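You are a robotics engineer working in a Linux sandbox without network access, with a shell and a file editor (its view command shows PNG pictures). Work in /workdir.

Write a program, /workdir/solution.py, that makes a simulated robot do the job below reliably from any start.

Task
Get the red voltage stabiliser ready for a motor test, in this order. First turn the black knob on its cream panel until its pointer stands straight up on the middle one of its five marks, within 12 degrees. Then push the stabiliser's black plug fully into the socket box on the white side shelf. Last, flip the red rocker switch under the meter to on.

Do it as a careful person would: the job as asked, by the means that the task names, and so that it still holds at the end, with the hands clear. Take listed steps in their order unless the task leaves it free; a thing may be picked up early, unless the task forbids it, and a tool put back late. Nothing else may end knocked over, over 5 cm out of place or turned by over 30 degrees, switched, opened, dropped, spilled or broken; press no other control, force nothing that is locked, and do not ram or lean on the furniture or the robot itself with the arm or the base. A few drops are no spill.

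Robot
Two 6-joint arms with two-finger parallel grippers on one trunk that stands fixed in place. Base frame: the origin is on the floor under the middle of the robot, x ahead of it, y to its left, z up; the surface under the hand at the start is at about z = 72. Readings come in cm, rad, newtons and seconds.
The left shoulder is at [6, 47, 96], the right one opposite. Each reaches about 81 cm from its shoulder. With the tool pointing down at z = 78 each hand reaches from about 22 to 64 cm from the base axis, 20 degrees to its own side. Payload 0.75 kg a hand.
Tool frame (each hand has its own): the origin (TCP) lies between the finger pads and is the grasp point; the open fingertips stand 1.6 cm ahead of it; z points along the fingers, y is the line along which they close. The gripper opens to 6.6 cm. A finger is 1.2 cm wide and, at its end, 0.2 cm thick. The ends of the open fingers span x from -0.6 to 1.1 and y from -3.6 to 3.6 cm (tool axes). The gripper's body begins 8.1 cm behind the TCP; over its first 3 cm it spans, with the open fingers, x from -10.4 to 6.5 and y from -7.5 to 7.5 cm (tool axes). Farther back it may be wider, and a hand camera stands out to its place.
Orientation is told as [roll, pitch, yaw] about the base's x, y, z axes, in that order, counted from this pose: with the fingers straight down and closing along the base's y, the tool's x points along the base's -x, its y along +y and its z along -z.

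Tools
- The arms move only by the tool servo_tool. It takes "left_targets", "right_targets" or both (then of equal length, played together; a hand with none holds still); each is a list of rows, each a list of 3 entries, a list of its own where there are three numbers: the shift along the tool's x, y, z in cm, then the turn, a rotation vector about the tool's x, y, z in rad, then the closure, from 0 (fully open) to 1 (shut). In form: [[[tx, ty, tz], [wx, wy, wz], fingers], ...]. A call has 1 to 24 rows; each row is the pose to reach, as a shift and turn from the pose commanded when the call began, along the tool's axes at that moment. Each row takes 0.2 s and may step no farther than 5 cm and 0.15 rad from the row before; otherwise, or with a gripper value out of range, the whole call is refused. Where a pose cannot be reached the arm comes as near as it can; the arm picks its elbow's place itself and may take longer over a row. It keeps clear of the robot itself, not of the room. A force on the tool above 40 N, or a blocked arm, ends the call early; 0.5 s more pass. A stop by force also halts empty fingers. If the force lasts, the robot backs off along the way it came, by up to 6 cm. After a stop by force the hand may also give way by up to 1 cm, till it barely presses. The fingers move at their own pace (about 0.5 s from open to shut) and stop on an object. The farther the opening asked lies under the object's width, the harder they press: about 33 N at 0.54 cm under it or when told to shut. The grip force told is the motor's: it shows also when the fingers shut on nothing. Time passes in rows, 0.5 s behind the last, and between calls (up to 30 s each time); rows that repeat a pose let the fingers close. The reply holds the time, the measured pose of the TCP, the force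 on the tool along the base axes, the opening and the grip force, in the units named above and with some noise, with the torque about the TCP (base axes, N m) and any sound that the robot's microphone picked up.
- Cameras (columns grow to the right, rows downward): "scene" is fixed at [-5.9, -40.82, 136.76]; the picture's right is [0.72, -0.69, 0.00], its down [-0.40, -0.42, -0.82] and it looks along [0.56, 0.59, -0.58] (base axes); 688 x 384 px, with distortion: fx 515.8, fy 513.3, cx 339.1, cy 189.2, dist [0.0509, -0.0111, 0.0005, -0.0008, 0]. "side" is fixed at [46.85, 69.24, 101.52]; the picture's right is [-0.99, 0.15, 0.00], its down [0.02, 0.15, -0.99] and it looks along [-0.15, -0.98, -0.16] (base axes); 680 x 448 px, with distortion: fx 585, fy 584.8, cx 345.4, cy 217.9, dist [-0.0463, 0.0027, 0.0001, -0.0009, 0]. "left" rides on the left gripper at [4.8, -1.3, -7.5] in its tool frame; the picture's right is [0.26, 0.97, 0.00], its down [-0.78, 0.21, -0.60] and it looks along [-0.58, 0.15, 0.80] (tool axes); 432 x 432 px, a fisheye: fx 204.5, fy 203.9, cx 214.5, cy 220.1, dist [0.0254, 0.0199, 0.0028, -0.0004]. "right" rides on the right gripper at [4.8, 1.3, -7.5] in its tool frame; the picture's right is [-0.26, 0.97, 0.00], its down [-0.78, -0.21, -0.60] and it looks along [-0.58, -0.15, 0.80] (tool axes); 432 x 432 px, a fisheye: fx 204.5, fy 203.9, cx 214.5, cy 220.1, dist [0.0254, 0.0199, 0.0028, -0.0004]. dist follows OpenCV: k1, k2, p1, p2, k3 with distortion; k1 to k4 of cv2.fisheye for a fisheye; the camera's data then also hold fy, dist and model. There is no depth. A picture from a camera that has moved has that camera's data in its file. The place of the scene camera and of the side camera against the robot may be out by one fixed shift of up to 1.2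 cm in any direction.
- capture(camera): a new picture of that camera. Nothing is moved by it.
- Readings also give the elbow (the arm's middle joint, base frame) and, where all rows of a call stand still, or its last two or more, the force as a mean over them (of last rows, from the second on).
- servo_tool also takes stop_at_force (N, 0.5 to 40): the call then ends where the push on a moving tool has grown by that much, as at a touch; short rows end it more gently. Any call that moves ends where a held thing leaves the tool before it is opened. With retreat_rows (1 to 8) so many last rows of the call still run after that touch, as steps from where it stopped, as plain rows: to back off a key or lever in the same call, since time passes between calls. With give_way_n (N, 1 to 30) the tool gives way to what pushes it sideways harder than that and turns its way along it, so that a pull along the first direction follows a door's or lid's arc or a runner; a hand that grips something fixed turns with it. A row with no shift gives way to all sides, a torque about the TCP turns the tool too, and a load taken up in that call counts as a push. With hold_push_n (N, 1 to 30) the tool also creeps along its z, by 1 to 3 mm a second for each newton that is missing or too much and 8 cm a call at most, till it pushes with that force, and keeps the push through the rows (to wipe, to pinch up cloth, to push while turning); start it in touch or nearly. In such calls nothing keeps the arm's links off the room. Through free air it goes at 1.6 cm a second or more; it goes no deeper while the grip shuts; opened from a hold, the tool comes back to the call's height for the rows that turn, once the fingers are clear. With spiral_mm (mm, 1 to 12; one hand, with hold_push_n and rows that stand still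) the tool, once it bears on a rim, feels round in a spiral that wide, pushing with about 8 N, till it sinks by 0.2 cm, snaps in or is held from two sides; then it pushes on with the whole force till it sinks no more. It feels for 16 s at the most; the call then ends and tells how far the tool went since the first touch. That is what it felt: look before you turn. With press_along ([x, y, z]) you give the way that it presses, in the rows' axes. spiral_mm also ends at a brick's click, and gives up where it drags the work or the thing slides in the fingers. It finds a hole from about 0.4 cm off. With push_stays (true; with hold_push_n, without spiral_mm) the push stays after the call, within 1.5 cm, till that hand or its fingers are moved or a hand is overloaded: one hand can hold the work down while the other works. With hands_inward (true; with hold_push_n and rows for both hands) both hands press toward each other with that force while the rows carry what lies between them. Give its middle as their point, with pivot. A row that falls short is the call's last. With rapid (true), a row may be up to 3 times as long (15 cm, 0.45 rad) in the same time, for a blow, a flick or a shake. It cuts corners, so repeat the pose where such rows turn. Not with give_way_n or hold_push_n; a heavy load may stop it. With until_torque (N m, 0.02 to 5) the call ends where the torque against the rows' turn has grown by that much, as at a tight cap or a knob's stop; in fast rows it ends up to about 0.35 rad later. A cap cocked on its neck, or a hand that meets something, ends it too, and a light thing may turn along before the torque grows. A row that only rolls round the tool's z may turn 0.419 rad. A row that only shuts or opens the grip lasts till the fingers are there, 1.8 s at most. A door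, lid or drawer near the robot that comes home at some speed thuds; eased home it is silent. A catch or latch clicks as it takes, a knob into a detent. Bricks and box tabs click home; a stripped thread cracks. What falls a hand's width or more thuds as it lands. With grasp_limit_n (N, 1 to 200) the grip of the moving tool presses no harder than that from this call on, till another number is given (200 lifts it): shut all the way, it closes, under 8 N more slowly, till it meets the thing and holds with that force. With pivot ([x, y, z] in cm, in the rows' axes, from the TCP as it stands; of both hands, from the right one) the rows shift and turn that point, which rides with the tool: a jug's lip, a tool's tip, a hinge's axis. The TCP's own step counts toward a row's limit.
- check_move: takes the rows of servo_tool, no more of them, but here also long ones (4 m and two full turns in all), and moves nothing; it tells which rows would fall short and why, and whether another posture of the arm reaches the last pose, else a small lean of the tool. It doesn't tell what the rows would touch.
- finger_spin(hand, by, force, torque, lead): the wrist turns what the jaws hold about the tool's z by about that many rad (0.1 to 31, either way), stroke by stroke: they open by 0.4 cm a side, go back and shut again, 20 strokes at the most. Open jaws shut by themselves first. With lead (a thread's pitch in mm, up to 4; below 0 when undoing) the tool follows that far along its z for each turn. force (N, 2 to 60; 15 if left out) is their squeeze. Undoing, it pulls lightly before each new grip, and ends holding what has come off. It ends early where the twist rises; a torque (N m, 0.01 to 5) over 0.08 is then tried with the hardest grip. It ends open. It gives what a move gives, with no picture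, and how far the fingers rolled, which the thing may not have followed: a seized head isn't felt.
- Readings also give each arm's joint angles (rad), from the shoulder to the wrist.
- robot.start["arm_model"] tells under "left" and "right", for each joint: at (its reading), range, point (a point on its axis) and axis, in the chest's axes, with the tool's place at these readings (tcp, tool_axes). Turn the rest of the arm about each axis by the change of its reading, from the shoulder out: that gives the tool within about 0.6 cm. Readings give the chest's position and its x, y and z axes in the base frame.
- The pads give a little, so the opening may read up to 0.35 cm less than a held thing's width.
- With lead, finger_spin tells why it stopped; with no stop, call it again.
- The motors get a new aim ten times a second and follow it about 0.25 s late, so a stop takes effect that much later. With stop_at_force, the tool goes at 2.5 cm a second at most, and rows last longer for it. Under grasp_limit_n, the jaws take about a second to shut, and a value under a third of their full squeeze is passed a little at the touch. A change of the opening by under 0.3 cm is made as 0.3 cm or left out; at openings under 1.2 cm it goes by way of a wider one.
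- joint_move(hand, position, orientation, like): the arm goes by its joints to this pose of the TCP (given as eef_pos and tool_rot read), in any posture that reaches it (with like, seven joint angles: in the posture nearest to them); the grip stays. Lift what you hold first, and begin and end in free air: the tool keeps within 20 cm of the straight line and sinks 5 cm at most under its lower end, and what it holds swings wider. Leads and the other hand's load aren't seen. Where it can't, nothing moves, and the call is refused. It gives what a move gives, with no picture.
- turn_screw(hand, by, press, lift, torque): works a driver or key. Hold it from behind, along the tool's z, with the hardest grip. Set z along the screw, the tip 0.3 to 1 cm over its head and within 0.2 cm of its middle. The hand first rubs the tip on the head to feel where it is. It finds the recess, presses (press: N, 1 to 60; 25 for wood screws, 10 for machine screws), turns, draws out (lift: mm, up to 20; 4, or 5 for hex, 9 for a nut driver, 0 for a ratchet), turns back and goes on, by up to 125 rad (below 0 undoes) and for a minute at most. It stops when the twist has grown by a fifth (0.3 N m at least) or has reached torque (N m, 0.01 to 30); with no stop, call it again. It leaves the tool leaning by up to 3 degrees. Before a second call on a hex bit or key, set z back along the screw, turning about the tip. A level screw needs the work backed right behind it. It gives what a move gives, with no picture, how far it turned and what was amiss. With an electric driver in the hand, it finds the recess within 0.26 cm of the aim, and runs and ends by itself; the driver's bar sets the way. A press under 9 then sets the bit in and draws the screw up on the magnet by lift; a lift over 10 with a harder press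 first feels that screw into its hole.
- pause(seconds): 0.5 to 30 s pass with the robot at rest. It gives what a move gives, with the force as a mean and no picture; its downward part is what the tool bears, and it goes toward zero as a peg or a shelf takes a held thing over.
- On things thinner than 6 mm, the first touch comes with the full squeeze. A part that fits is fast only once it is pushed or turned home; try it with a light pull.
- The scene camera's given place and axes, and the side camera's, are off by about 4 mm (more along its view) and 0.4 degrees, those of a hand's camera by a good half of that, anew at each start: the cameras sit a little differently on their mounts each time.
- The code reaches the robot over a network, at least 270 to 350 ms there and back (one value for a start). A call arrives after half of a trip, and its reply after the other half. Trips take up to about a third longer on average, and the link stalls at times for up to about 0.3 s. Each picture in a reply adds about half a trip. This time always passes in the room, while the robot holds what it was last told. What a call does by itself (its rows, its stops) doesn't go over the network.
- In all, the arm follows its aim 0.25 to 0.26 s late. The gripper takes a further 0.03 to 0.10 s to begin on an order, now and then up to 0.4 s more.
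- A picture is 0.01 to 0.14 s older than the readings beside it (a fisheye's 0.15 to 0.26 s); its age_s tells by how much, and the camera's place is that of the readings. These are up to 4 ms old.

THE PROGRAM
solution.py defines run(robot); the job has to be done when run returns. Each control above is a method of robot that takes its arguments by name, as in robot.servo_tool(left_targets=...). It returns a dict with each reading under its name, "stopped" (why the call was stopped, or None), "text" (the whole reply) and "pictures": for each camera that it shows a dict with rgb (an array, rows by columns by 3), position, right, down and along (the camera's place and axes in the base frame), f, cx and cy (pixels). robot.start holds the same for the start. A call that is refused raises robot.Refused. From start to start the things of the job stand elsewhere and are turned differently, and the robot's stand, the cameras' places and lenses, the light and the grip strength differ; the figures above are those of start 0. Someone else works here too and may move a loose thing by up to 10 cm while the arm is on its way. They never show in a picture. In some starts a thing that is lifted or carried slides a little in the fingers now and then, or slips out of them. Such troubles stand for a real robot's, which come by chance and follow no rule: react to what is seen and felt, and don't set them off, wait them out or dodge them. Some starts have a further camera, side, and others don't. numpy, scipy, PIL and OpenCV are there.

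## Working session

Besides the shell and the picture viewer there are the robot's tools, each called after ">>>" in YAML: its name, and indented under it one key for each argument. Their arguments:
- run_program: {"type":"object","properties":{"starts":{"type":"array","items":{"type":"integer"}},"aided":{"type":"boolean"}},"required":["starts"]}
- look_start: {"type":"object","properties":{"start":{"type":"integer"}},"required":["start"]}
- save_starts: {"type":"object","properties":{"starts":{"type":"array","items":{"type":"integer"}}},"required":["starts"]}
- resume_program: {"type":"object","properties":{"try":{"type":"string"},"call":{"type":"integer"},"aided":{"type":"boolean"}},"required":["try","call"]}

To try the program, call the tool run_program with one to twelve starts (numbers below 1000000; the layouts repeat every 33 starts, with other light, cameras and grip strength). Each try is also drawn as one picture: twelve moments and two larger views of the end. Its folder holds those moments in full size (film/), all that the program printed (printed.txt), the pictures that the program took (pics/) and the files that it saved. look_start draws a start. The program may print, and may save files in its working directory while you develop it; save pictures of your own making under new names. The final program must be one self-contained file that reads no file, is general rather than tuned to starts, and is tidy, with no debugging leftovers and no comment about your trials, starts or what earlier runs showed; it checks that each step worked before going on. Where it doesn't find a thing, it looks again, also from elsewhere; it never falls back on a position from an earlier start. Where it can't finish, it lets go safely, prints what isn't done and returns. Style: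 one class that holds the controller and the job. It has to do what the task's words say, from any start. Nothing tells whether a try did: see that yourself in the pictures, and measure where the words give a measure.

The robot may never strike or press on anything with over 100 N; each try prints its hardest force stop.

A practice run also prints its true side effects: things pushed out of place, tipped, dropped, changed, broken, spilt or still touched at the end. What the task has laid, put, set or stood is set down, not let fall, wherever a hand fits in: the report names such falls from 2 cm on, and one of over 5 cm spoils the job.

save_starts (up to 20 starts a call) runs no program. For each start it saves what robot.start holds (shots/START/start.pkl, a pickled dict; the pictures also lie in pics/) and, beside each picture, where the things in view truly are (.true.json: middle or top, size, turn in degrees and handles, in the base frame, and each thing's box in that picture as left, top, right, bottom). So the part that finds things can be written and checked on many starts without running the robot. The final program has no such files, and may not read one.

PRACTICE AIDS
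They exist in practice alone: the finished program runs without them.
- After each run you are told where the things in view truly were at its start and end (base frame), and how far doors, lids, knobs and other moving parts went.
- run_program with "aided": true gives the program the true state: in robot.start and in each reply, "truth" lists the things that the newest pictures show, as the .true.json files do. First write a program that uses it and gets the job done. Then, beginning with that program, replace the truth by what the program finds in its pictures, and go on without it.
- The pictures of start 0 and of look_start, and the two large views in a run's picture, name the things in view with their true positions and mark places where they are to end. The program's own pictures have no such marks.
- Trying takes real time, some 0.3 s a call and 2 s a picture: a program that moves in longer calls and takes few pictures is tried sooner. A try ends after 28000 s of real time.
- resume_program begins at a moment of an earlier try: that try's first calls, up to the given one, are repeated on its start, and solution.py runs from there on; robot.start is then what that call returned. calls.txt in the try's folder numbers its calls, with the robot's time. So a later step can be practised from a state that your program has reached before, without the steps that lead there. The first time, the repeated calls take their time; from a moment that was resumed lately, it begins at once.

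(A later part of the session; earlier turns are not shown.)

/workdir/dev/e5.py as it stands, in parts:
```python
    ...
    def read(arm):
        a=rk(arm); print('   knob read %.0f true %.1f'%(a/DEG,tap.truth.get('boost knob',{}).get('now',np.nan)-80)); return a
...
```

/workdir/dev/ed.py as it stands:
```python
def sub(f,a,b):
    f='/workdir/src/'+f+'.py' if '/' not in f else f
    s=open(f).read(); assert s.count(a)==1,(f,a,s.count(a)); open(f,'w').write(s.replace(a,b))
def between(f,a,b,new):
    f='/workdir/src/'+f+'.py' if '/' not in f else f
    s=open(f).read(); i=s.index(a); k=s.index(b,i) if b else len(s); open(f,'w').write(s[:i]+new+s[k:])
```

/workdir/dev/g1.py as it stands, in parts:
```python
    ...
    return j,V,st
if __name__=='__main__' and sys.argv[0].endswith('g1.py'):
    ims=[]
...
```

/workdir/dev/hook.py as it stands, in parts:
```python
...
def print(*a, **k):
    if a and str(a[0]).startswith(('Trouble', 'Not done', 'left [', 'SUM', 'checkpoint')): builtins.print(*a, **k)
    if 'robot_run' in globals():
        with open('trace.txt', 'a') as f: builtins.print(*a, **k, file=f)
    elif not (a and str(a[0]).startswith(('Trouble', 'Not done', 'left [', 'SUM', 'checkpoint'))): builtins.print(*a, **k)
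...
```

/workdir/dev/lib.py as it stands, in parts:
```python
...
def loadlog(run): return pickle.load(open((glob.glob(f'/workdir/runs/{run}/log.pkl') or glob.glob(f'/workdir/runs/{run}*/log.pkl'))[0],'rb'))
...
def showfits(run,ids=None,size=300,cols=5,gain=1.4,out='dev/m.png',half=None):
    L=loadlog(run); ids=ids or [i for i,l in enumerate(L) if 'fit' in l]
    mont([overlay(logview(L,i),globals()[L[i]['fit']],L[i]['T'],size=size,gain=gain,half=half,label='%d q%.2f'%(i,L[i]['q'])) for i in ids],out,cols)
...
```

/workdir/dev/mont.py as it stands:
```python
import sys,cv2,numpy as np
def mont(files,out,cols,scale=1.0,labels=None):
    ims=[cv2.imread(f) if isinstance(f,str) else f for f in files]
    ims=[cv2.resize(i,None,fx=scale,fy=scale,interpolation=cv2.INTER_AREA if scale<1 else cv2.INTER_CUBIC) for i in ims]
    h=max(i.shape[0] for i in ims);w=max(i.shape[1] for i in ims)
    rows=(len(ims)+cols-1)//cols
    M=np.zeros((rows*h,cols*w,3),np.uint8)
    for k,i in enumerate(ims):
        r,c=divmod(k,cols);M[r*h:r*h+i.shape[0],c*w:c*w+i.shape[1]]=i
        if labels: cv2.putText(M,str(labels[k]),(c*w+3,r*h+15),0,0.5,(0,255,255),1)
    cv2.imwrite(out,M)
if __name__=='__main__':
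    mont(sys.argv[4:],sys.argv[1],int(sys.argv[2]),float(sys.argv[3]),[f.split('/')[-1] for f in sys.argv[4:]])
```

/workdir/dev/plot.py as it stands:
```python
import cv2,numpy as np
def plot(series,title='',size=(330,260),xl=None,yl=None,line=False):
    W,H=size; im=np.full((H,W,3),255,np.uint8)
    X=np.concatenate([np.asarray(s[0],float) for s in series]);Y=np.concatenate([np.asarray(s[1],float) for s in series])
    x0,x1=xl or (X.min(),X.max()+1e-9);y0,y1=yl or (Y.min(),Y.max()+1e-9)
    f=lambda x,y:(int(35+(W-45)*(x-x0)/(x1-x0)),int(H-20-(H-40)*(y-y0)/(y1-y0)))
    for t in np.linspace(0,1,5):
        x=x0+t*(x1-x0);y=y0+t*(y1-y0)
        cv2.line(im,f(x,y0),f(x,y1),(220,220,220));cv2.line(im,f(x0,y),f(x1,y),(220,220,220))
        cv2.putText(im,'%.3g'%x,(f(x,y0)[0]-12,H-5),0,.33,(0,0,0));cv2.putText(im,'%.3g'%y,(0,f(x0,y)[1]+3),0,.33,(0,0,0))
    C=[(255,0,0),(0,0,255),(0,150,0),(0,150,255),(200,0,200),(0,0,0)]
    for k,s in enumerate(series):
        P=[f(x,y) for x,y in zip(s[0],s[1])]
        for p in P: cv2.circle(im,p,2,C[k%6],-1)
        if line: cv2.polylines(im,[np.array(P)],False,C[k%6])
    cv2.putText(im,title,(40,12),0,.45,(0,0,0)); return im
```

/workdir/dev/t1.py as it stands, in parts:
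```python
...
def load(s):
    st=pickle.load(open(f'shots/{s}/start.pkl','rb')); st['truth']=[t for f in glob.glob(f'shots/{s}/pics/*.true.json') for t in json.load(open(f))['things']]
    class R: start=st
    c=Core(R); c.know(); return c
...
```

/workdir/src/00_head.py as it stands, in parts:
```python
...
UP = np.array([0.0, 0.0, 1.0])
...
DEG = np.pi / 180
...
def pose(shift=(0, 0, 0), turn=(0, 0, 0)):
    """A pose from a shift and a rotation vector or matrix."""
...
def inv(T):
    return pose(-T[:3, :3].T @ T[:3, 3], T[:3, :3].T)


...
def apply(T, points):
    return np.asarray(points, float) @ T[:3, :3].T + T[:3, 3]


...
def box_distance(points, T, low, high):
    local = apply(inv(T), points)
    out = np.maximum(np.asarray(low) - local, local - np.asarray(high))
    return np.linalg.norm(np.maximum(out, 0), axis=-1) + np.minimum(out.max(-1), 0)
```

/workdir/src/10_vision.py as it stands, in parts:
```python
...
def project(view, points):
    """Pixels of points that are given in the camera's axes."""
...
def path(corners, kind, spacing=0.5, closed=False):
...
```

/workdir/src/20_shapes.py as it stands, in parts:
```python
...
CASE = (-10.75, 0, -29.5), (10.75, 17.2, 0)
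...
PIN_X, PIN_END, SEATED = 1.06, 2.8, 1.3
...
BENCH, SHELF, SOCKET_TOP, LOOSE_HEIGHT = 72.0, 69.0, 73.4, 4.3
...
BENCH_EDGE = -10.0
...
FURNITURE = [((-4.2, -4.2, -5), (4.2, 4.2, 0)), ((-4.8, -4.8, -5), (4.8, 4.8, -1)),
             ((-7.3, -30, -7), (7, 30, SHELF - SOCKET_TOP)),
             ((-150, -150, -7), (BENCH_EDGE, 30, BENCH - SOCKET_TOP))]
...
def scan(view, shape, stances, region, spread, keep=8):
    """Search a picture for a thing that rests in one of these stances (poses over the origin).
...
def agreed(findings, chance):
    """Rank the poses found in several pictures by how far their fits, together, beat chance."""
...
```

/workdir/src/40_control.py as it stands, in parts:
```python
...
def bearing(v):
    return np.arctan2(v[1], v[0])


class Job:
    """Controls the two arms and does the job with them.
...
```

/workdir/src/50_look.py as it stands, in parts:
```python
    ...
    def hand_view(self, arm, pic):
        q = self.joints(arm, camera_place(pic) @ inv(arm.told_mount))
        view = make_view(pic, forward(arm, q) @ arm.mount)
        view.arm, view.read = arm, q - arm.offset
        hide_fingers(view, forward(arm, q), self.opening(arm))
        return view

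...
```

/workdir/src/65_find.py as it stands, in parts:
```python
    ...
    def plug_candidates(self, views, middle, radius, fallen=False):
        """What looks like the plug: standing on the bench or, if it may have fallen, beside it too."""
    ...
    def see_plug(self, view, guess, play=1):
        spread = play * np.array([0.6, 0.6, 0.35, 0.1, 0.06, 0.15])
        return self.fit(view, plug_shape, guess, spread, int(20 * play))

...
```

>>> run_program:
  starts: [60,61,63]
  aided: true

```text
start 60: the program ran to its end; ended at 324 s after 111 calls; force stops 0; side effects: none; picture: runs/026_start60/film.png
truly, at the start (base frame, cm): boost knob middle [40.5, -23.2, 79.6], turned to 0.0 degrees (shut 0.0, open 160.0); stabiliser plug middle [33.0, 3.2, 74.0], turned 110.0 degrees; socket middle [53.7, 2.8, 72.5], turned 45.0 degrees; stabiliser switch middle [48.4, -14.6, 75.6], turned to -12.0 degrees (shut -12.0, open 12.0); voltage stabiliser middle [55.1, -29.9, 80.6], turned 50.0 degrees; purple slot pick middle [40.9, -33.7, 73.0], turned 140.0 degrees; wooden tool handle middle [44.7, -39.7, 73.3], turned 146.0 degrees; bearing cup middle [38.4, -41.5, 72.8], turned 45.0 degrees; capacitor with a cream lead middle [52.2, -44.6, 73.5], turned 146.0 degrees; gas lighter middle [50.2, -49.7, 72.6], turned 7.0 degrees; small counter wheel middle [72.0, -46.6, 86.4], turned to 0.0 degrees (shut 0.0, open 360.0); winder spindle middle [69.3, -55.6, 90.8], turned to -0.0 degrees (shut 0.0, open 360.0); spindle clamp disc middle [63.3, -61.5, 90.8], slid to 0.0 (shut 0.0, open 9.0); sandpaper piece middle [51.3, -51.7, 72.0], its own corners [[49.6, -52.5, 72.0], [53.2, -52.3, 72.0], [53.1, -51.0, 72.0], [49.5, -51.2, 72.0]],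 100% lying open; green wire offcut middle [46.4, -53.3, 72.1], turned 45.0 degrees; small motor rotor middle [41.4, -54.9, 74.0], turned 107.0 degrees
truly, at the end (base frame, cm): boost knob middle [40.5, -23.2, 79.6], turned to 0.0 degrees (shut 0.0, open 160.0); stabiliser plug middle [54.4, 2.2, 73.9], turned 46.0 degrees; socket middle [53.7, 2.8, 72.5], turned 45.0 degrees; stabiliser switch middle [48.4, -14.6, 75.6], turned to -12.0 degrees (shut -12.0, open 12.0); insulation film square middle [21.7, -42.9, 72.0], its own corners [[23.1, -43.8, 72.0], [22.7, -41.6, 72.0], [20.3, -42.0, 72.0], [20.7, -44.3, 72.0]], 100% lying open; insulation film square middle [23.8, -46.2, 72.0], its own corners [[24.0, -47.8, 72.0], [25.5, -46.1, 72.0], [23.7, -44.5, 72.0], [22.2, -46.3, 72.0]], 100% lying open; bearing cup middle [38.4, -41.5, 72.8], turned 45.0 degrees; insulation film square middle [19.2, -45.5, 72.0], its own corners [[20.2, -46.8, 72.0], [20.5, -44.5, 72.0], [18.1, -44.2, 72.0], [17.8, -46.5, 72.0]], 100% lying open; insulation film square middle [21.3, -48.7, 72.0], its own corners [[20.9, -50.3, 72.0], [22.9, -49.1, 72.0], [21.6, -47.1, 72.0], [19.7, -48.3, 72.0]], 100% lying open; insulation film square middle [16.6, -48.0, 72.0], its own corners [[17.2, -49.6, 72.0], [18.2, -47.4, 72.0], [16.0, -46.5, 72.0], [15.1, -48.6, 72.0]], 100% lying open; purple slot pick middle [40.9, -33.7, 73.0], turned 140.0 degrees; insulation film square middle [18.7, -51.3, 72.0], its own corners [[17.9, -52.7, 72.0], [20.2, -52.1, 72.0], [19.5, -49.8, 72.0], [17.3, -50.4, 72.0]], 100% lying open; wooden tool handle middle [44.7, -39.7, 73.3], turned 146.0 degrees; ball bearing middle [14.1, -52.8, 72.5], turned 45.0 degrees; voltage stabiliser middle [55.1, -29.9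, 80.6], turned 50.0 degrees; small motor rotor middle [41.4, -54.9, 74.0], turned 107.0 degrees
truly, parts that move: boost knob turns from 0 (shut) to 160 (open) degrees: 0 at the start, 0 to 0 on the way, 0 at the end; stabiliser switch turns from -12 (shut) to 12 (open) degrees: -12 at the start, -12 to -12 on the way, -12 at the end; small counter wheel turns from 0 (shut) to 360 (open) degrees: 0 at the start, 0 to 0 on the way, 0 at the end; winder spindle turns from 0 (shut) to 360 (open) degrees: -0 at the start, -0 to -0 on the way, -0 at the end; spindle clamp disc slides from 0 (shut) to 90 (open) mm: 0 at the start, 0 to 0 on the way, 0 at the end; voltmeter needle turns from 0 (shut) to 90 (open) degrees: -0 at the start, -0 to -0 on the way, -0 at the end
checkpoint: plug in socket frame [-15.1  15.6   2.1] yaw 110 tilt 1
checkpoint drop at socket-frame [-7.66  7.39  4.62]
Trouble: the plug has slipped out of the fingers
checkpoint: plug in socket frame [-8.1 10.  -1.1] yaw 89 tilt 33
checkpoint: plug in socket frame [-16.9  11.9   1.6] yaw 102 tilt 13
SUM {'find_plug': 3, 'confirm_plug': 9, 'restand_plug': 1, 'take_plug': 3, 'push_plug': 1}

start 61: the program ran to its end; ended at 199 s after 78 calls; force stops 0; side effects: none; picture: runs/026_start61/film.png
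truly, at the start (base frame, cm): boost knob middle [40.5, -16.1, 79.6], turned to 0.0 degrees (shut 0.0, open 160.0); stabiliser plug middle [36.7, -5.5, 74.0], turned 2.0 degrees; socket middle [53.7, 9.9, 72.5], turned 45.0 degrees; stabiliser switch middle [48.4, -7.6, 75.6], turned to -12.0 degrees (shut -12.0, open 12.0); voltage stabiliser middle [55.1, -22.8, 80.6], turned 50.0 degrees; purple slot pick middle [40.9, -26.6, 73.0], turned 140.0 degrees; stabiliser cord middle [51.5, -6.8, 74.3]; wooden tool handle middle [44.7, -32.6, 73.3], turned 146.0 degrees; bearing cup middle [38.4, -34.5, 72.8], turned 45.0 degrees; insulation film square middle [21.7, -35.9, 72.0], its own corners [[23.1, -36.8, 72.0], [22.7, -34.5, 72.0], [20.3, -34.9, 72.0], [20.7, -37.2, 72.0]], 100% lying open; insulation film square middle [23.8, -39.1, 72.0], its own corners [[24.0, -40.8, 72.0], [25.5, -39.0, 72.0], [23.7, -37.5, 72.0], [22.2, -39.2, 72.0]], 100% lying open; gas lighter middle [50.2, -42.7, 72.6], turned 7.0 degrees; insulation film square middle [19.2, -38.4, 72.0], its own corners [[20.2, -39.7, 72.0], [20.5, -37.4, 72.0], [18.1, -37.1, 72.0], [17.8, -39.4, 72.0]], 100% lying open; insulation film square middle [21.3, -41.7, 72.0], its own corners [[20.9, -43.3, 72.0], [22.9, -42.1, 72.0], [21.6, -40.0, 72.0], [19.7, -41.2, 72.0]], 100% lying open; small motor rotor middle [41.4, -47.9, 74.0], turned 107.0 degrees; insulation film square middle [16.6, -40.9, 72.0], its own corners [[17.2, -42.5, 72.0], [18.2, -40.4, 72.0], [16.0, -39.4, 72.0], [15.0, -41.5, 72.0]], 100% lying open
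truly, at the end (base frame, cm): boost knob middle [40.5, -16.1, 79.6], turned to 0.0 degrees (shut 0.0, open 160.0); stabiliser plug middle [53.1, 10.6, 73.9], turned -135.0 degrees; socket middle [53.7, 9.9, 72.5], turned 45.0 degrees; stabiliser switch middle [48.4, -7.6, 75.6], turned to -12.0 degrees (shut -12.0, open 12.0); insulation film square middle [23.8, -39.1, 72.0], its own corners [[24.0, -40.8, 72.0], [25.5, -39.0, 72.0], [23.7, -37.5, 72.0], [22.2, -39.2, 72.0]], 100% lying open; insulation film square middle [21.7, -35.9, 72.0], its own corners [[23.1, -36.8, 72.0], [22.7, -34.5, 72.0], [20.3, -34.9, 72.0], [20.7, -37.2, 72.0]], 100% lying open; insulation film square middle [21.3, -41.7, 72.0], its own corners [[20.9, -43.3, 72.0], [22.9, -42.1, 72.0], [21.6, -40.0, 72.0], [19.7, -41.2, 72.0]], 100% lying open; insulation film square middle [19.2, -38.4, 72.0], its own corners [[20.2, -39.7, 72.0], [20.5, -37.4, 72.0], [18.1, -37.1, 72.0], [17.8, -39.4, 72.0]], 100% lying open; bearing cup middle [38.4, -34.5, 72.8], turned 45.0 degrees; insulation film square middle [18.7, -44.2, 72.0], its own corners [[17.9, -45.7, 72.0], [20.2, -45.1, 72.0], [19.5, -42.7, 72.0], [17.3, -43.3, 72.0]], 100% lying open; insulation film square middle [16.6, -40.9, 72.0], its own corners [[17.2, -42.5, 72.0], [18.2, -40.4, 72.0], [16.0, -39.4, 72.0], [15.0, -41.5, 72.0]], 100% lying open; ball bearing middle [14.1, -45.7, 72.5], turned 45.0 degrees; small motor rotor middle [41.4, -47.9, 74.0], turned 107.0 degrees; wooden tool handle middle [44.7, -32.6, 73.3], turned 146.0 degrees; purple slot pick middle [40.9, -26.6, 73.0], turned 140.0 degrees; gas lighter middle [50.2, -42.7, 72.6], turned 7.0 degrees
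truly, parts that move: boost knob turns from 0 (shut) to 160 (open) degrees: 0 at the start, 0 to 0 on the way, 0 at the end; stabiliser switch turns from -12 (shut) to 12 (open) degrees: -12 at the start, -12 to -12 on the way, -12 at the end; voltmeter needle turns from 0 (shut) to 90 (open) degrees: -0 at the start, -0 to -0 on the way, -0 at the end
checkpoint: plug in socket frame [-21.6   2.7   1.9] yaw 2 tilt 2
checkpoint drop at socket-frame [-7.66  0.59  4.82]
Trouble: the plug has slipped out of the fingers
checkpoint: plug in socket frame [-7.6  1.6 -1.7] yaw -42 tilt 36
SUM {'find_plug': 2, 'confirm_plug': 5, 'restand_plug': 0, 'take_plug': 2, 'push_plug': 1}

start 63: the program ran to its end; ended at 1149 s after 347 calls; force stops 0; side effects: none; picture: runs/026_start63/film.png
truly, at the start (base frame, cm): boost knob middle [40.5, -16.1, 79.6], turned to 0.0 degrees (shut 0.0, open 160.0); stabiliser plug middle [41.4, -3.6, 74.0], turned -138.0 degrees; socket middle [53.7, 9.9, 72.5], turned 45.0 degrees; stabiliser switch middle [48.4, -7.6, 75.6], turned to -12.0 degrees (shut -12.0, open 12.0); voltage stabiliser middle [55.1, -22.8, 80.6], turned 50.0 degrees; stabiliser cord middle [53.7, 0.7, 71.8]; purple slot pick middle [40.9, -26.6, 73.0], turned 140.0 degrees; bearing cup middle [38.4, -34.5, 72.8], turned 45.0 degrees; wooden tool handle middle [44.7, -32.6, 73.3], turned 146.0 degrees; insulation film square middle [21.7, -35.9, 72.0], its own corners [[23.1, -36.8, 72.0], [22.7, -34.5, 72.0], [20.3, -34.9, 72.0], [20.7, -37.2, 72.0]], 100% lying open; insulation film square middle [23.8, -39.1, 72.0], its own corners [[24.0, -40.8, 72.0], [25.5, -39.0, 72.0], [23.7, -37.5, 72.0], [22.2, -39.2, 72.0]], 100% lying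 open; insulation film square middle [19.2, -38.4, 72.0], its own corners [[20.2, -39.7, 72.0], [20.5, -37.4, 72.0], [18.1, -37.1, 72.0], [17.8, -39.4, 72.0]], 100% lying open; insulation film square middle [21.3, -41.7, 72.0], its own corners [[20.9, -43.3, 72.0], [22.9, -42.1, 72.0], [21.6, -40.0, 72.0], [19.7, -41.2, 72.0]], 100% lying open; capacitor with a cream lead middle [52.2, -37.6, 73.5], turned 146.0 degrees; small motor rotor middle [41.4, -47.9, 74.0], turned 107.0 degrees; insulation film square middle [16.6, -40.9, 72.0], its own corners [[17.2, -42.5, 72.0], [18.2, -40.4, 72.0], [16.0, -39.4, 72.0], [15.0, -41.5, 72.0]], 100% lying open
truly, at the end (base frame, cm): boost knob middle [40.5, -16.1, 79.6], turned to 0.0 degrees (shut 0.0, open 160.0); stabiliser plug middle [53.1, 10.6, 73.9], turned -135.0 degrees; socket middle [53.7, 9.9, 72.5], turned 45.0 degrees; stabiliser switch middle [48.4, -7.6, 75.6], turned to -12.0 degrees (shut -12.0, open 12.0); insulation film square middle [23.8, -39.1, 72.0], its own corners [[24.0, -40.8, 72.0], [25.5, -39.0, 72.0], [23.7, -37.5, 72.0], [22.2, -39.2, 72.0]], 100% lying open; insulation film square middle [21.7, -35.9, 72.0], its own corners [[23.1, -36.8, 72.0], [22.7, -34.5, 72.0], [20.3, -34.9, 72.0], [20.7, -37.2, 72.0]], 100% lying open; insulation film square middle [21.3, -41.7, 72.0], its own corners [[20.9, -43.3, 72.0], [22.9, -42.1, 72.0], [21.6, -40.0, 72.0], [19.7, -41.2, 72.0]], 100% lying open; insulation film square middle [19.2, -38.4, 72.0], its own corners [[20.2, -39.7, 72.0], [20.5, -37.4, 72.0], [18.1, -37.1, 72.0], [17.8, -39.4, 72.0]], 100% lying open; bearing cup middle [38.4, -34.5, 72.8], turned 45.0 degrees; insulation film square middle [18.7, -44.2, 72.0], its own corners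 [[17.9, -45.7, 72.0], [20.2, -45.1, 72.0], [19.5, -42.7, 72.0], [17.3, -43.3, 72.0]], 100% lying open; insulation film square middle [16.6, -40.9, 72.0], its own corners [[17.2, -42.5, 72.0], [18.2, -40.4, 72.0], [16.0, -39.4, 72.0], [15.0, -41.5, 72.0]], 100% lying open; ball bearing middle [14.1, -45.7, 72.5], turned 45.0 degrees; small motor rotor middle [41.4, -47.9, 74.0], turned 107.0 degrees; wooden tool handle middle [44.7, -32.6, 73.3], turned 146.0 degrees; purple slot pick middle [40.9, -26.6, 73.0], turned 140.0 degrees; ball bearing middle [12.0, -49.5, 72.5], turned 45.0 degrees
truly, parts that move: boost knob turns from 0 (shut) to 160 (open) degrees: 0 at the start, 0 to 0 on the way, 0 at the end; stabiliser switch turns from -12 (shut) to 12 (open) degrees: -12 at the start, -12 to -12 on the way, -12 at the end; voltmeter needle turns from 0 (shut) to 90 (open) degrees: -0 at the start, -0 to -0 on the way, -0 at the end
checkpoint: plug in socket frame [-18.   -1.7   1.4] yaw -138 tilt 0
checkpoint drop at socket-frame [-7.57 -0.83  4.58]
Trouble: the plug has slipped out of the fingers
checkpoint: plug in socket frame [-12.4   3.1   0.5] yaw 180 tilt 42
Trouble: the plug wasn't found
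checkpoint: plug in socket frame [-12.4   3.1   0.5] yaw 180 tilt 42
Trouble: the plug wasn't found
checkpoint: plug in socket frame [-12.4   3.1   0.5] yaw 180 tilt 42
Trouble: the plug wasn't found
checkpoint: plug in socket frame [-12.4   3.1   0.5] yaw 180 tilt 42
Trouble: the plug wasn't found
checkpoint: plug in socket frame [-12.4   3.1   0.5] yaw 180 tilt 42
Trouble: the left arm can't follow a straight line
checkpoint: plug in socket frame [-12.4   3.1   0.5] yaw 180 tilt 42
Trouble: there is no way to the socket with this grip
checkpoint: plug in socket frame [-14.2   3.3   1.2] yaw -173 tilt 16
SUM {'find_plug': 8, 'confirm_plug': 62, 'restand_plug': 0, 'take_plug': 4, 'push_plug': 1}
```

```bash
cd /workdir && awk '/slipped/{f=1} f' runs/026_start63/trace.txt | grep -vE "^   fit" | head -30; awk '/slipped/{f=1} f' runs/026_start63/trace.txt | head -40 | grep fit | cut -c1-100 | head -30; python - <<'EOF'
exec(open('dev/lib.py').read())
ims=[]
for run,n in (('026_start63',3),('026_start60',3),('026_start61',2)):
    L=loadlog(run); k0=[i for i,l in enumerate(L) if l.get('call')=='capture' and l['kw']['camera']=='scene'][1]
    ids=[i for i,l in enumerate(L) if i>k0 and l.get('call')=='capture' and l['kw']['camera']=='left'][:n]
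    ims+=[np.clip(L[i]['rep']['pictures']['left']['rgb'][...,::-1]*1.3,0,255).astype(np.uint8) for i in ids]
mont(ims,'dev/m.png',4)
EOF
```

```text
Trouble: the plug has slipped out of the fingers
> survey call 31
> plug_in call 31
checkpoint: plug in socket frame [-12.4   3.1   0.5] yaw 180 tilt 42
> find_plug left call 33
> confirm_plug left call 35
> confirm_plug left call 37
> confirm_plug left call 41
> confirm_plug left call 43
> confirm_plug left call 49
> confirm_plug left call 53
> confirm_plug left call 57
> confirm_plug left call 61
> confirm_plug left call 69
> confirm_plug left call 73
> confirm_plug left call 77
Trouble: the plug wasn't found
> survey call 82
> plug_in call 82
checkpoint: plug in socket frame [-12.4   3.1   0.5] yaw 180 tilt 42
> find_plug left call 84
> confirm_plug left call 86
> confirm_plug left call 88
> confirm_plug left call 92
> confirm_plug left call 94
> confirm_plug left call 100
> confirm_plug left call 103
> confirm_plug left call 107
> confirm_plug left call 111
> confirm_plug left call 119
   fit#48 plug q=0.67 moved [ 0.01 -0.   -0.03] [ 0.  -0.3  0. ]
   fit#51 plug q=0.67 moved [ 0.01 -0.   -0.03] [ 0.  -0.3  0. ]
   fit#52 plug q=0.51 moved [-0.54 -1.3  -0.65] [10.8  0.  -0.5]
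   fit#53 plug q=0.56 moved [ 2.32  0.01 -0.54] [ 0.  -0.2  0.8]
   fit#54 plug q=0.51 moved [ 0.68  1.25 -0.23] [-8.3 -2.2 -1.9]
   fit#55 plug q=0.58 moved [-0.15  0.07 -0.08] [-1.2  1.9  1.6]
   fit#58 plug q=0.58 moved [-0.15  0.07 -0.08] [-1.2  1.9  1.6]
   fit#59 plug q=0.39 moved [-0.96  1.27 -0.08] [ 2.9 -0.8  4.4]
   fit#60 plug q=0.53 moved [1.73 0.63 1.68] [ -7.5   0.8 -13.8]
   fit#61 plug q=0.38 moved [-0.05 -1.4  -1.05] [ -0.8   7.2 -16.9]
   fit#64 plug q=0.61 moved [ 0.2 -0.  -0.1] [ 1.1  1.4 -1.1]
   fit#67 plug q=0.61 moved [ 0.2 -0.  -0.1] [ 1.1  1.4 -1.1]
   fit#68 plug q=0.40 moved [0.73 1.34 0.46] [-3.7  1.4 -1. ]
   fit#69 plug q=0.54 moved [-0.82 -0.02 -0.24] [ 0.4  0.7 -3.4]
   fit#70 plug q=0.40 moved [-0.98 -2.5   0.35] [-10.   -0.    3.3]
   fit#71 plug q=0.63 moved [-0.04 -0.03 -0.16] [-5.   0.7 -3.9]
   fit#74 plug q=0.63 moved [-0.04 -0.03 -0.16] [-5.   0.7 -3.9]
   fit#75 plug q=0.36 moved [-1.04 -0.45  0.01] [  2.8   0.5 -19. ]
   fit#76 plug q=0.59 moved [ 0.04  0.03 -0.12] [-6.   4.1  0.2]
   fit#77 plug q=0.40 moved [0.34 2.32 1.09] [  1.2   2.1 -12.8]
   fit#82 plug q=0.62 moved [ 0.02  0.19 -0.04] [-11.4  -0.4   1.1]
   fit#87 plug q=0.62 moved [ 0.02  0.19 -0.04] [-11.4  -0.4   1.1]
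   fit#88 plug q=0.49 moved [ 0.   -0.44 -0.37] [  4.1   2.8 -19.1]
   fit#89 plug q=0.61 moved [ 0.06 -0.04  0.12] [ 0.1 -1.3 -1.6]
   fit#90 plug q=0.50 moved [-0.02  0.41 -0.32] [ -2.8   0.8 -20.5]
   fit#91 plug q=0.59 moved [-0.86 -0.42  0.53] [ 2.2 -0.5  3.6]
   fit#94 plug q=0.59 moved [-0.86 -0.42  0.53] [ 2.2 -0.5  3.6]
   fit#95 plug q=0.42 moved [-1.54  0.36  0.48] [-3.8  0.2 -3.6]
   fit#96 plug q=0.58 moved [0.76 0.14 0.22] [ 0.9  0.3 12. ]
```

View /workdir/dev/m.png

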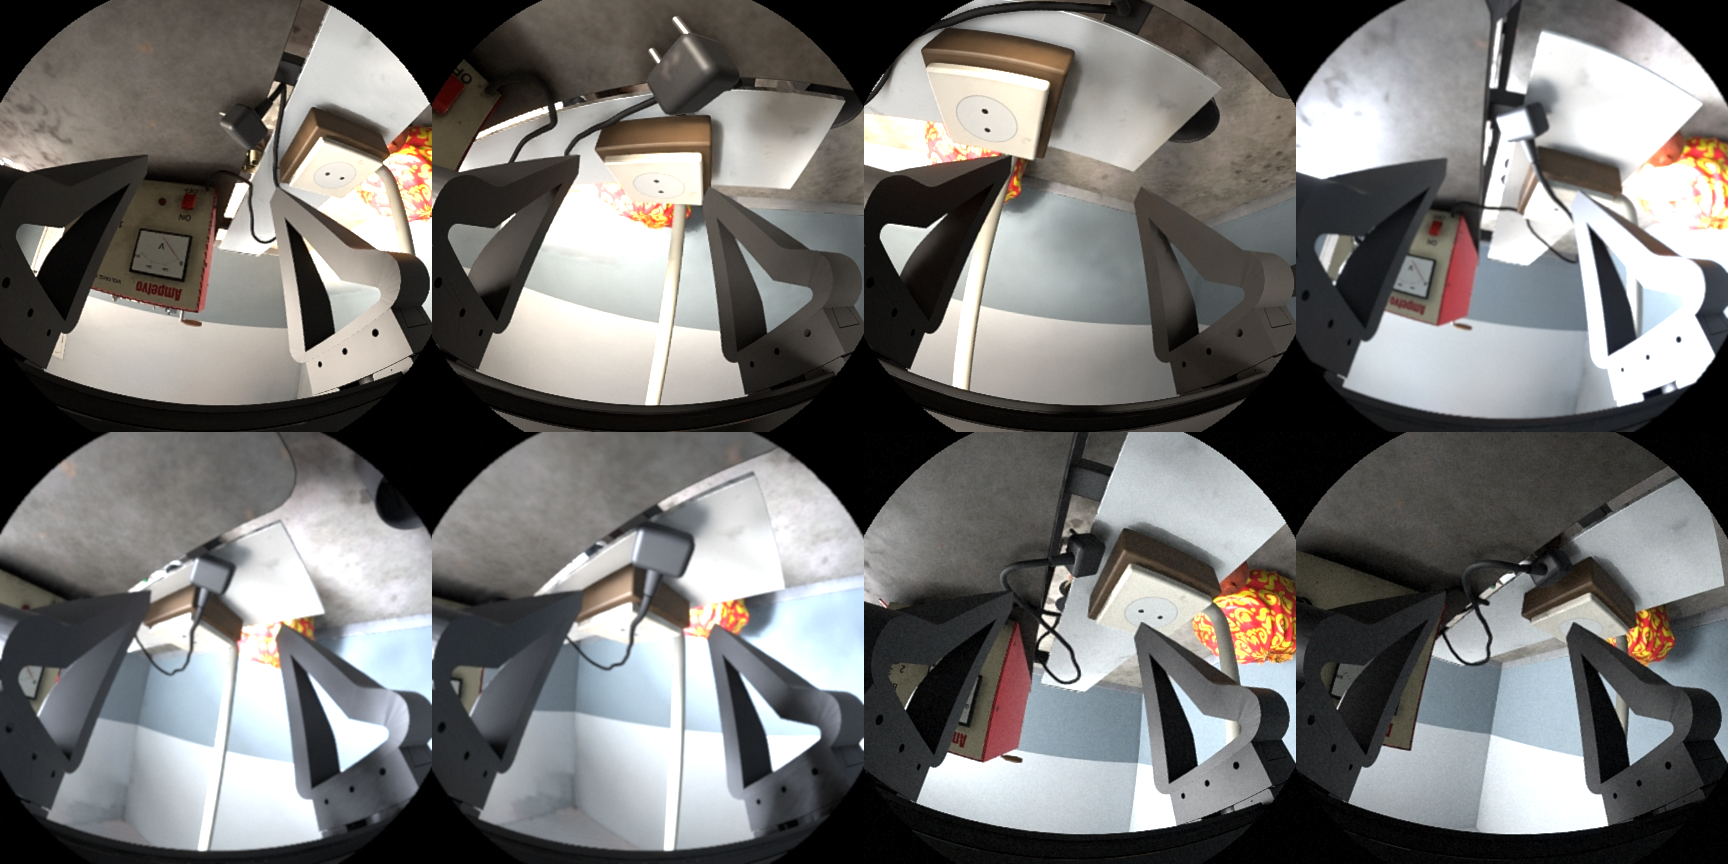

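```bash
cd /workdir && nproc && cat > /tmp/e.py <<'EOF'
exec(open('dev/ed.py').read())
between('65_find','    def plug_candidates','    def see_plug','''    def plug_candidates(self, views, middle, radius, fallen=False):
        """What looks like the plug: upright on the bench or, if it may have fallen, leaning anywhere."""
        def within(point, low, high):
            return (np.linalg.norm(point - middle) < radius and point[0] > 16
                    and low < apply(inv(self.socket), point)[0] < high)

        def search_level(view, height, low, high):
            stances = [pose(UP * height, UP * turn * DEG) @ lean for turn in range(0, 360, 15) for lean in leans]
            found = scan(view, plug_shape, stances, lambda point: within(point, low - 3, high + 3),
                         [1.5] * 3 + [0.25 if fallen else 0.05] * 3)
            return [(fit, T) for fit, T in found if within(T[:3, 3], low, high)]

        leans, levels = [np.eye(4)], [(BENCH + PIN_END, -100, BENCH_EDGE + 1)]
        if fallen:
            leans += [pose(turn=(0.6 * np.cos(way), 0.6 * np.sin(way), 0)) for way in np.arange(8) * 45 * DEG]
            levels = [(BENCH + 2.3, -100, 6), (SHELF + 2.5, BENCH_EDGE, 9)]
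        found = agreed([[item for level in levels for item in search_level(view, *level)] for view in views], 0.45)
        solids = [(self.panel, *CASE)] + [(self.socket, *box) for box in FURNITURE]
        return [T for T in found if min(box_distance(T[:3, 3], *solid) for solid in solids) > 0]

''')
EOF
python /tmp/e.py
cat > dev/f1.py <<'EOF'
exec(open('dev/lib.py').read())
import time
from multiprocessing import Pool
def views(run):
    L=loadlog(run); j=Job(SimpleNamespace(start=L[0]['rep'])); e=L[-1]
    for a,o,m in zip(j.arms,e['offset'],e['mount']): a.offset,a.mount=o,m
    j.panel,j.socket=e['panel'],e['socket']
    sc=[i for i,l in enumerate(L) if l.get('call')=='capture' and l['kw']['camera']=='scene']
    out=[]; p0=None
    for i,l in enumerate(L):
        if i>sc[1] and l.get('call')=='capture' and l['kw']['camera']=='left':
            p=[t for t in l['rep']['truth'] if t['name']=='stabiliser plug']
            if not p: continue
            p0=p0 or p[0]
            if np.linalg.norm(np.subtract(p[0]['centre'],p0['centre']))>.3: break
            j.now=l['rep']; v=j.hand_view(j.left,l['rep']['pictures']['left']); out.append((run,i,v,p[0],j))
    return out
def one(k):
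    run,i,v,p,j=V[k]; t0=time.time(); c=np.array(p['centre'])
    found=j.plug_candidates([v],c+(2,-2,0),16,True); mid=lambda T:apply(T,(0,-1,-.85))
    d=[np.linalg.norm(mid(T)-c) for T in found[:4]]
    s='%s %d dist %.0f px %s t%.0fs'%(run,i,np.linalg.norm(v.place[:3,3]-c),project(v,apply(inv(v.place),c)).round(),time.time()-t0)
    for T in found[:2]:
        U,q=j.see_plug(v,T,2); s+=' | err %.1f -> %.1f q %.2f yaw %.0f(%.0f) tilt %.0f(%.0f)'%(np.linalg.norm(mid(T)-c),np.linalg.norm(mid(U)-c),q,bearing(U[:3,0])/DEG,p['yaw'],np.arccos(U[2,2])/DEG,p['tilt'])
    return s
if __name__=='__main__':
    cv2.setNumThreads(1)
    V=[v for r in sys.argv[1:] for v in views(r)[:7]]
    with Pool(4) as P:
        for s in P.map(one,range(len(V))): print(s)
EOF
OMP_NUM_THREADS=1 OPENBLAS_NUM_THREADS=1 python dev/f1.py 026_start63 026_start60 026_start61
```

```text
2Traceback (most recent call last):
  File "/workdir/dev/f1.py", line 28, in <module>
    V=[v for r in sys.argv[1:] for v in views(r)[:7]]
                                        ~~~~~^^^
  File "/workdir/dev/f1.py", line 16, in views
    j.now=l['rep']; v=j.hand_view(j.left,l['rep']['pictures']['left']); out.append((run,i,v,p[0],j))
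                      ~~~~~~~~~~~^^^^^^^^^^^^^^^^^^^^^^^^^^^^^^^^^^^^^
  File "SRC", line 951, in hand_view
  File "SRC", line 725, in joints
KeyError: 'left_joint angles'
```

```bash
cd /workdir && sed -i "s#j.now=l\['rep'\]; v=#j.now=[c for c in L[:i] if c.get('call') not in (None,'capture')][-1]['rep']; v=#; s/Pool(4)/Pool(2)/" dev/f1.py && OMP_NUM_THREADS=1 OPENBLAS_NUM_THREADS=1 python dev/f1.py 026_start63 026_start60 026_start61
```

```text
026_start63 47 dist 19 px [245. 119.] t14s | err 0.8 -> 0.5 q 0.77 yaw 176(180) tilt 44(42) | err 5.0 -> 5.4 q 0.58 yaw 50(180) tilt 23(42)
026_start63 50 dist 11 px [256.  67.] t18s | err 0.4 -> 0.5 q 0.74 yaw 179(180) tilt 42(42) | err 6.6 -> 7.1 q 0.64 yaw 47(180) tilt 40(42)
026_start63 57 dist 11 px [216. -55.] t15s | err 6.4 -> 6.5 q 0.60 yaw 46(180) tilt 26(42) | err 9.7 -> 9.7 q 0.51 yaw 157(180) tilt 51(42)
026_start63 63 dist 15 px [165.  91.] t18s | err 0.7 -> 0.6 q 0.77 yaw 175(180) tilt 39(42) | err 6.8 -> 6.8 q 0.65 yaw 53(180) tilt 8(42)
026_start63 66 dist 16 px [174. 143.] t15s | err 6.2 -> 6.4 q 0.60 yaw 96(180) tilt 45(42) | err 7.6 -> 7.7 q 0.57 yaw 3(180) tilt 38(42)
026_start63 73 dist 13 px [220. 113.] t17s | err 0.5 -> 0.3 q 0.67 yaw 178(180) tilt 41(42) | err 5.4 -> 7.1 q 0.52 yaw 160(180) tilt 34(42)
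026_start63 81 dist 23 px [145. 169.] t8s | err 8.7 -> 10.7 q 0.66 yaw -52(180) tilt 41(42) | err 8.2 -> 8.3 q 0.62 yaw 128(180) tilt 31(42)
026_start60 48 dist 17 px [224. 121.] t20s | err 1.2 -> 1.2 q 0.70 yaw 84(89) tilt 32(33) | err 3.6 -> 3.6 q 0.61 yaw 136(89) tilt 5(33)
026_start60 51 dist 18 px [212. 139.] t17s | err 2.0 -> 3.4 q 0.73 yaw 78(89) tilt 44(33) | err 2.5 -> 1.9 q 0.66 yaw 84(89) tilt 32(33)
026_start60 58 dist 13 px [228. 114.] t21s | err 2.2 -> 2.7 q 0.72 yaw 82(89) tilt 36(33) | err 2.8 -> 1.2 q 0.60 yaw 96(89) tilt 31(33)
026_start60 61 dist 11 px [230. 119.] t22s | err 1.5 -> 2.1 q 0.77 yaw 94(89) tilt 47(33) | err 3.7 -> 3.4 q 0.57 yaw -167(89) tilt 40(33)
026_start61 48 dist 18 px [206. 122.] t17s | err 0.4 -> 0.4 q 0.77 yaw -43(-42) tilt 38(36) | err 7.4 -> 8.6 q 0.67 yaw -47(-42) tilt 35(36)
026_start61 51 dist 19 px [243. 132.] t15s | err 15.2 -> 15.3 q 0.65 yaw 137(-42) tilt 26(36) | err 4.3 -> 3.9 q 0.62 yaw 45(-42) tilt 33(36)
026_start61 58 dist 21 px [189. 153.] t11s | err 1.6 -> 1.9 q 0.63 yaw 16(-42) tilt 52(36) | err 12.2 -> 12.3 q 0.54 yaw 44(-42) tilt 35(36)
026_start61 66 dist 25 px [176. 171.] t6s | err 1.7 -> 1.7 q 0.67 yaw 134(-42) tilt 38(36) | err 10.7 -> 9.9 q 0.63 yaw -49(-42) tilt 30(36)
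026_start61 69 dist 29 px [151. 191.] t4s | err 5.5 -> 5.5 q 0.64 yaw 140(-42) tilt 28(36) | err 0.6 -> 0.6 q 0.74 yaw -41(-42) tilt 37(36)
026_start61 78 dist 18 px [198. 141.] t18s | err 0.7 -> 0.7 q 0.72 yaw -44(-42) tilt 35(36) | err 4.5 -> 4.5 q 0.64 yaw -55(-42) tilt 44(36)
026_start61 84 dist 14 px [208. 137.] t22s | err 0.6 -> 0.5 q 0.72 yaw -43(-42) tilt 34(36) | err 8.1 -> 8.1 q 0.57 yaw -179(-42) tilt 41(36)
```

```bash
cd /workdir && cat > dev/f2.py <<'EOF'
import pickle,glob,os,numpy as np
n=0
for d in sorted(glob.glob('runs/0*_start*')):
    if not os.path.exists(d+'/log.pkl'): continue
    try: L=pickle.load(open(d+'/log.pkl','rb'))
    except Exception as e: continue
    first={}; said=set(); held=False; k=0; n+=1
    for l in L:
        if 'rep' not in l: continue
        r=l['rep']; k+=1
        for h in ('left','right'):
            if 2.9<r.get(h+'_opening',0)<3.45: held=True
        names=[t['name'] for t in r.get('truth') or []]
        for t in r.get('truth') or []:
            if 'centre' not in t or names.count(t['name'])>1 or 'film' in t['name'] or 'ball b' in t['name'] or 'cord' in t['name']: continue
            c=np.array(t['centre']); f=first.setdefault(t['name'],c)
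            if np.linalg.norm(c-f)>0.8 and t['name'] not in said and not (held and 'plug' in t['name']):
                said.add(t['name']); print(os.path.basename(d),'call',k,t['name'],f,c)
print(n)
EOF
python dev/f2.py | head -40; cat runs/026_start63/calls.txt | head -5; ls runs/026_start63
```

```text
019_start1 call 11 voltmeter needle [47.6 -8.1 82.3] [46.9 -8.9 82.7]
020_start0 call 99 voltmeter needle [ 51.1 -11.7  82.3] [ 50.2 -12.7  82.7]
020_start1 call 76 voltmeter needle [47.6 -8.1 82.3] [46.5 -9.4 82.7]
020_start3 call 155 voltmeter needle [54.7 -8.1 82.3] [53.7 -9.3 82.7]
021_start13 call 109 voltmeter needle [54.7 -8.1 82.3] [53.9 -9.1 82.7]
021_start15 call 74 voltmeter needle [51.1 -4.6 82.3] [50.1 -5.8 82.7]
021_start17 call 171 stabiliser switch [39.5 23.9 75.6] [40.4 24.1 75.6]
021_start17 call 211 voltage stabiliser [55.1 17.8 80.6] [55.9 17.6 80.6]
021_start2 call 82 voltmeter needle [54.4  2.9 82.3] [54.5  1.4 82.7]
021_start23 call 80 voltmeter needle [47.6 -8.1 82.3] [46.5 -9.4 82.7]
021_start29 call 109 voltmeter needle [47.6 -8.1 82.3] [46.6 -9.4 82.7]
021_start4 call 80 voltmeter needle [ 51.1 -11.7  82.3] [ 50.2 -12.8  82.7]
021_start5 call 105 voltmeter needle [47.6 -8.1 82.3] [46.7 -9.2 82.7]
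021_start6 call 85 voltmeter needle [51.1 -4.6 82.3] [50.1 -5.9 82.7]
021_start7 call 91 voltmeter needle [47.6 -8.1 82.3] [47.  -8.8 82.7]
021_start8 call 88 voltmeter needle [47.6 -8.1 82.3] [46.6 -9.3 82.7]
022_start17 call 129 voltmeter needle [39.4 22.9 82.3] [39.5 21.3 82.7]
022_start29 call 79 voltmeter needle [47.6 -8.1 82.3] [46.5 -9.4 82.7]
022_start3 call 111 voltmeter needle [54.7 -8.1 82.3] [54.  -8.9 82.7]
023_start42 call 142 voltmeter needle [ 51.1 -11.7  82.3] [ 50.2 -12.7  82.7]
023_start43 call 80 voltmeter needle [47.6 -8.1 82.3] [46.7 -9.2 82.7]
023_start44 call 81 voltmeter needle [47.6 -8.1 82.3] [46.5 -9.4 82.7]
023_start45 call 99 voltmeter needle [47.6 -8.1 82.3] [46.7 -9.1 82.7]
023_start47 call 118 voltmeter needle [ 44.1 -11.7  82.3] [ 43.  -13.   82.7]
023_start49 call 122 binding string [ 59.2 -39.4  72.1] [ 59.4 -42.7  72.1]
023_start49 call 131 voltmeter needle [47.6 -8.1 82.3] [46.6 -9.3 82.7]
023_start51 call 82 voltmeter needle [47.6 -8.1 82.3] [46.5 -9.5 82.7]
023_start52 call 89 voltmeter needle [54.4  2.9 82.3] [54.5  1.9 82.7]
023_start53 call 80 voltmeter needle [47.6 -8.1 82.3] [46.7 -9.2 82.7]
023_start54 call 100 voltmeter needle [ 51.1 -11.7  82.3] [ 50.3 -12.7  82.7]
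67
1 7.7 s servo_tool
2 10.3 s servo_tool
3 10.6 s capture
4 11.2 s capture
5 16.9 s servo_tool
calls.txt
film
film.png
log.pkl
pics
printed.txt
solution.py
trace.txt
```

```bash
cd /workdir && cat runs/02[1-6]_start*/trace.txt | grep -E "fit#[0-9]+ panel" | sed -E 's/.*q=([0-9.]+).*/\1/' | sort | awk '{a[NR]=$1} END{print NR, a[1],a[2],a[3],a[4],a[5],a[int(NR/10)],a[int(NR/2)]}'; cat runs/02[1-6]_start*/trace.txt | grep -E "fit#[0-9]+ socket" | sed -E 's/.*q=([0-9.]+).*/\1/' | sort | awk '{a[NR]=$1} END{print NR, a[1],a[2],a[3],a[4],a[5],a[int(NR/10)],a[int(NR/2)]}'; for s in 60 61; do awk '/slipped/{f=1} f' runs/026_start$s/trace.txt | grep -vE "^   fit" | tr '\n' ';' | sed 's/ left call//g' | cut -c1-900; echo; done
```

```text
348 0.61 0.63 0.64 0.64 0.65 0.69 0.77
184 0.57 0.59 0.60 0.61 0.61 0.69 0.79
Trouble: the plug has slipped out of the fingers;> survey call 32;> plug_in call 32;checkpoint: plug in socket frame [-8.1 10.  -1.1] yaw 89 tilt 33;> find_plug 34;> confirm_plug 36;> restand_plug call 38;> take_plug left 2.4 call 39;> stand_plug 47;> plug_in call 53;checkpoint: plug in socket frame [-16.9  11.9   1.6] yaw 102 tilt 13;> find_plug 55;> confirm_plug 57;> confirm_plug 63;> confirm_plug 65;> confirm_plug 69;> confirm_plug 73;> confirm_plug 77;> confirm_plug 81;> take_plug 83;> push_plug 99;offsets [ 0.   0.4 -0.6  2.2 -1.5  0.7] [-0.  0. -0.  0. -0. -0.];SUM {'find_plug': 3, 'confirm_plug': 9, 'restand_plug': 1, 'take_plug': 3, 'push_plug': 1};

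Trouble: the plug has slipped out of the fingers;> survey call 32;> plug_in call 32;checkpoint: plug in socket frame [-7.6  1.6 -1.7] yaw -42 tilt 36;> find_plug 34;> confirm_plug 36;> confirm_plug 38;> confirm_plug 44;> confirm_plug 46;> take_plug 50;> push_plug 65;offsets [-0.   0.2  0.2  1.1  0.9  0.8] [ 0.  0. -0. -0. -0. -0.];SUM {'find_plug': 2, 'confirm_plug': 5, 'restand_plug': 0, 'take_plug': 2, 'push_plug': 1};
```

```bash
cd /workdir && awk '/plug_in call 53/{f=1} f' runs/026_start60/trace.txt | head -22 | cut -c1-90; python - <<'EOF'
exec(open('dev/lib.py').read())
L=loadlog('026_start60'); sc=[i for i,l in enumerate(L) if l.get('call')=='capture' and l['kw']['camera']=='scene'][2]
ids=[i for i,l in enumerate(L) if 'fit' in l and i>sc][:10]
showfits('026_start60',ids,size=280,cols=5,gain=1.1,half=55)
EOF
```

```text
> plug_in call 53
checkpoint: plug in socket frame [-16.9  11.9   1.6] yaw 102 tilt 13
> find_plug left call 55
   fit#77 plug q=0.57 moved [ 0.   -0.   -0.01] [-0.6  0.3  0.1]
> confirm_plug left call 57
   fit#80 plug q=0.57 moved [ 0.   -0.   -0.01] [-0.6  0.3  0.1]
   fit#81 plug q=0.53 moved [ 1.14 -1.63 -0.67] [12.8  1.   0.4]
   fit#82 plug q=0.48 moved [-0.04 -0.27 -0.74] [1.4 0.  0. ]
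   fit#83 plug q=0.48 moved [-0.31  1.55 -0.76] [-2.6 -1.2  1.1]
   fit#84 plug q=0.50 moved [ 0.36  0.12 -0.12] [7.5 0.3 0.2]
   fit#87 plug q=0.46 moved [ 0.52  0.22 -0.28] [-4.1  0.9 -3.8]
   fit#88 plug q=0.52 moved [-0.   -0.05 -0.08] [ 3.6 -2.1 -7. ]
   fit#91 plug q=0.63 moved [-0.06 -0.09 -0.11] [ 0.7 -0.3 -0.3]
> confirm_plug left call 63
   fit#94 plug q=0.63 moved [-0.06 -0.09 -0.11] [ 0.7 -0.3 -0.3]
   fit#95 plug q=0.45 moved [ 1.95 -0.59  0.26] [ 6.9 -1.9  8. ]
   fit#96 plug q=0.60 moved [ 2.64 -1.12  0.66] [ 6.5  0.3 -4.4]
   fit#97 plug q=0.39 moved [-1.01  0.56  0.23] [2.2 0.8 1.8]
   fit#98 plug q=0.63 moved [-0.09  0.02 -0.04] [ 1.8  1.2 -1.6]
> confirm_plug left call 65
   fit#101 plug q=0.63 moved [-0.09  0.02 -0.04] [ 1.8  1.2 -1.6]
   fit#102 plug q=0.42 moved [-1.23  0.18  0.58] [-10.9   1.1  -5.7]
```

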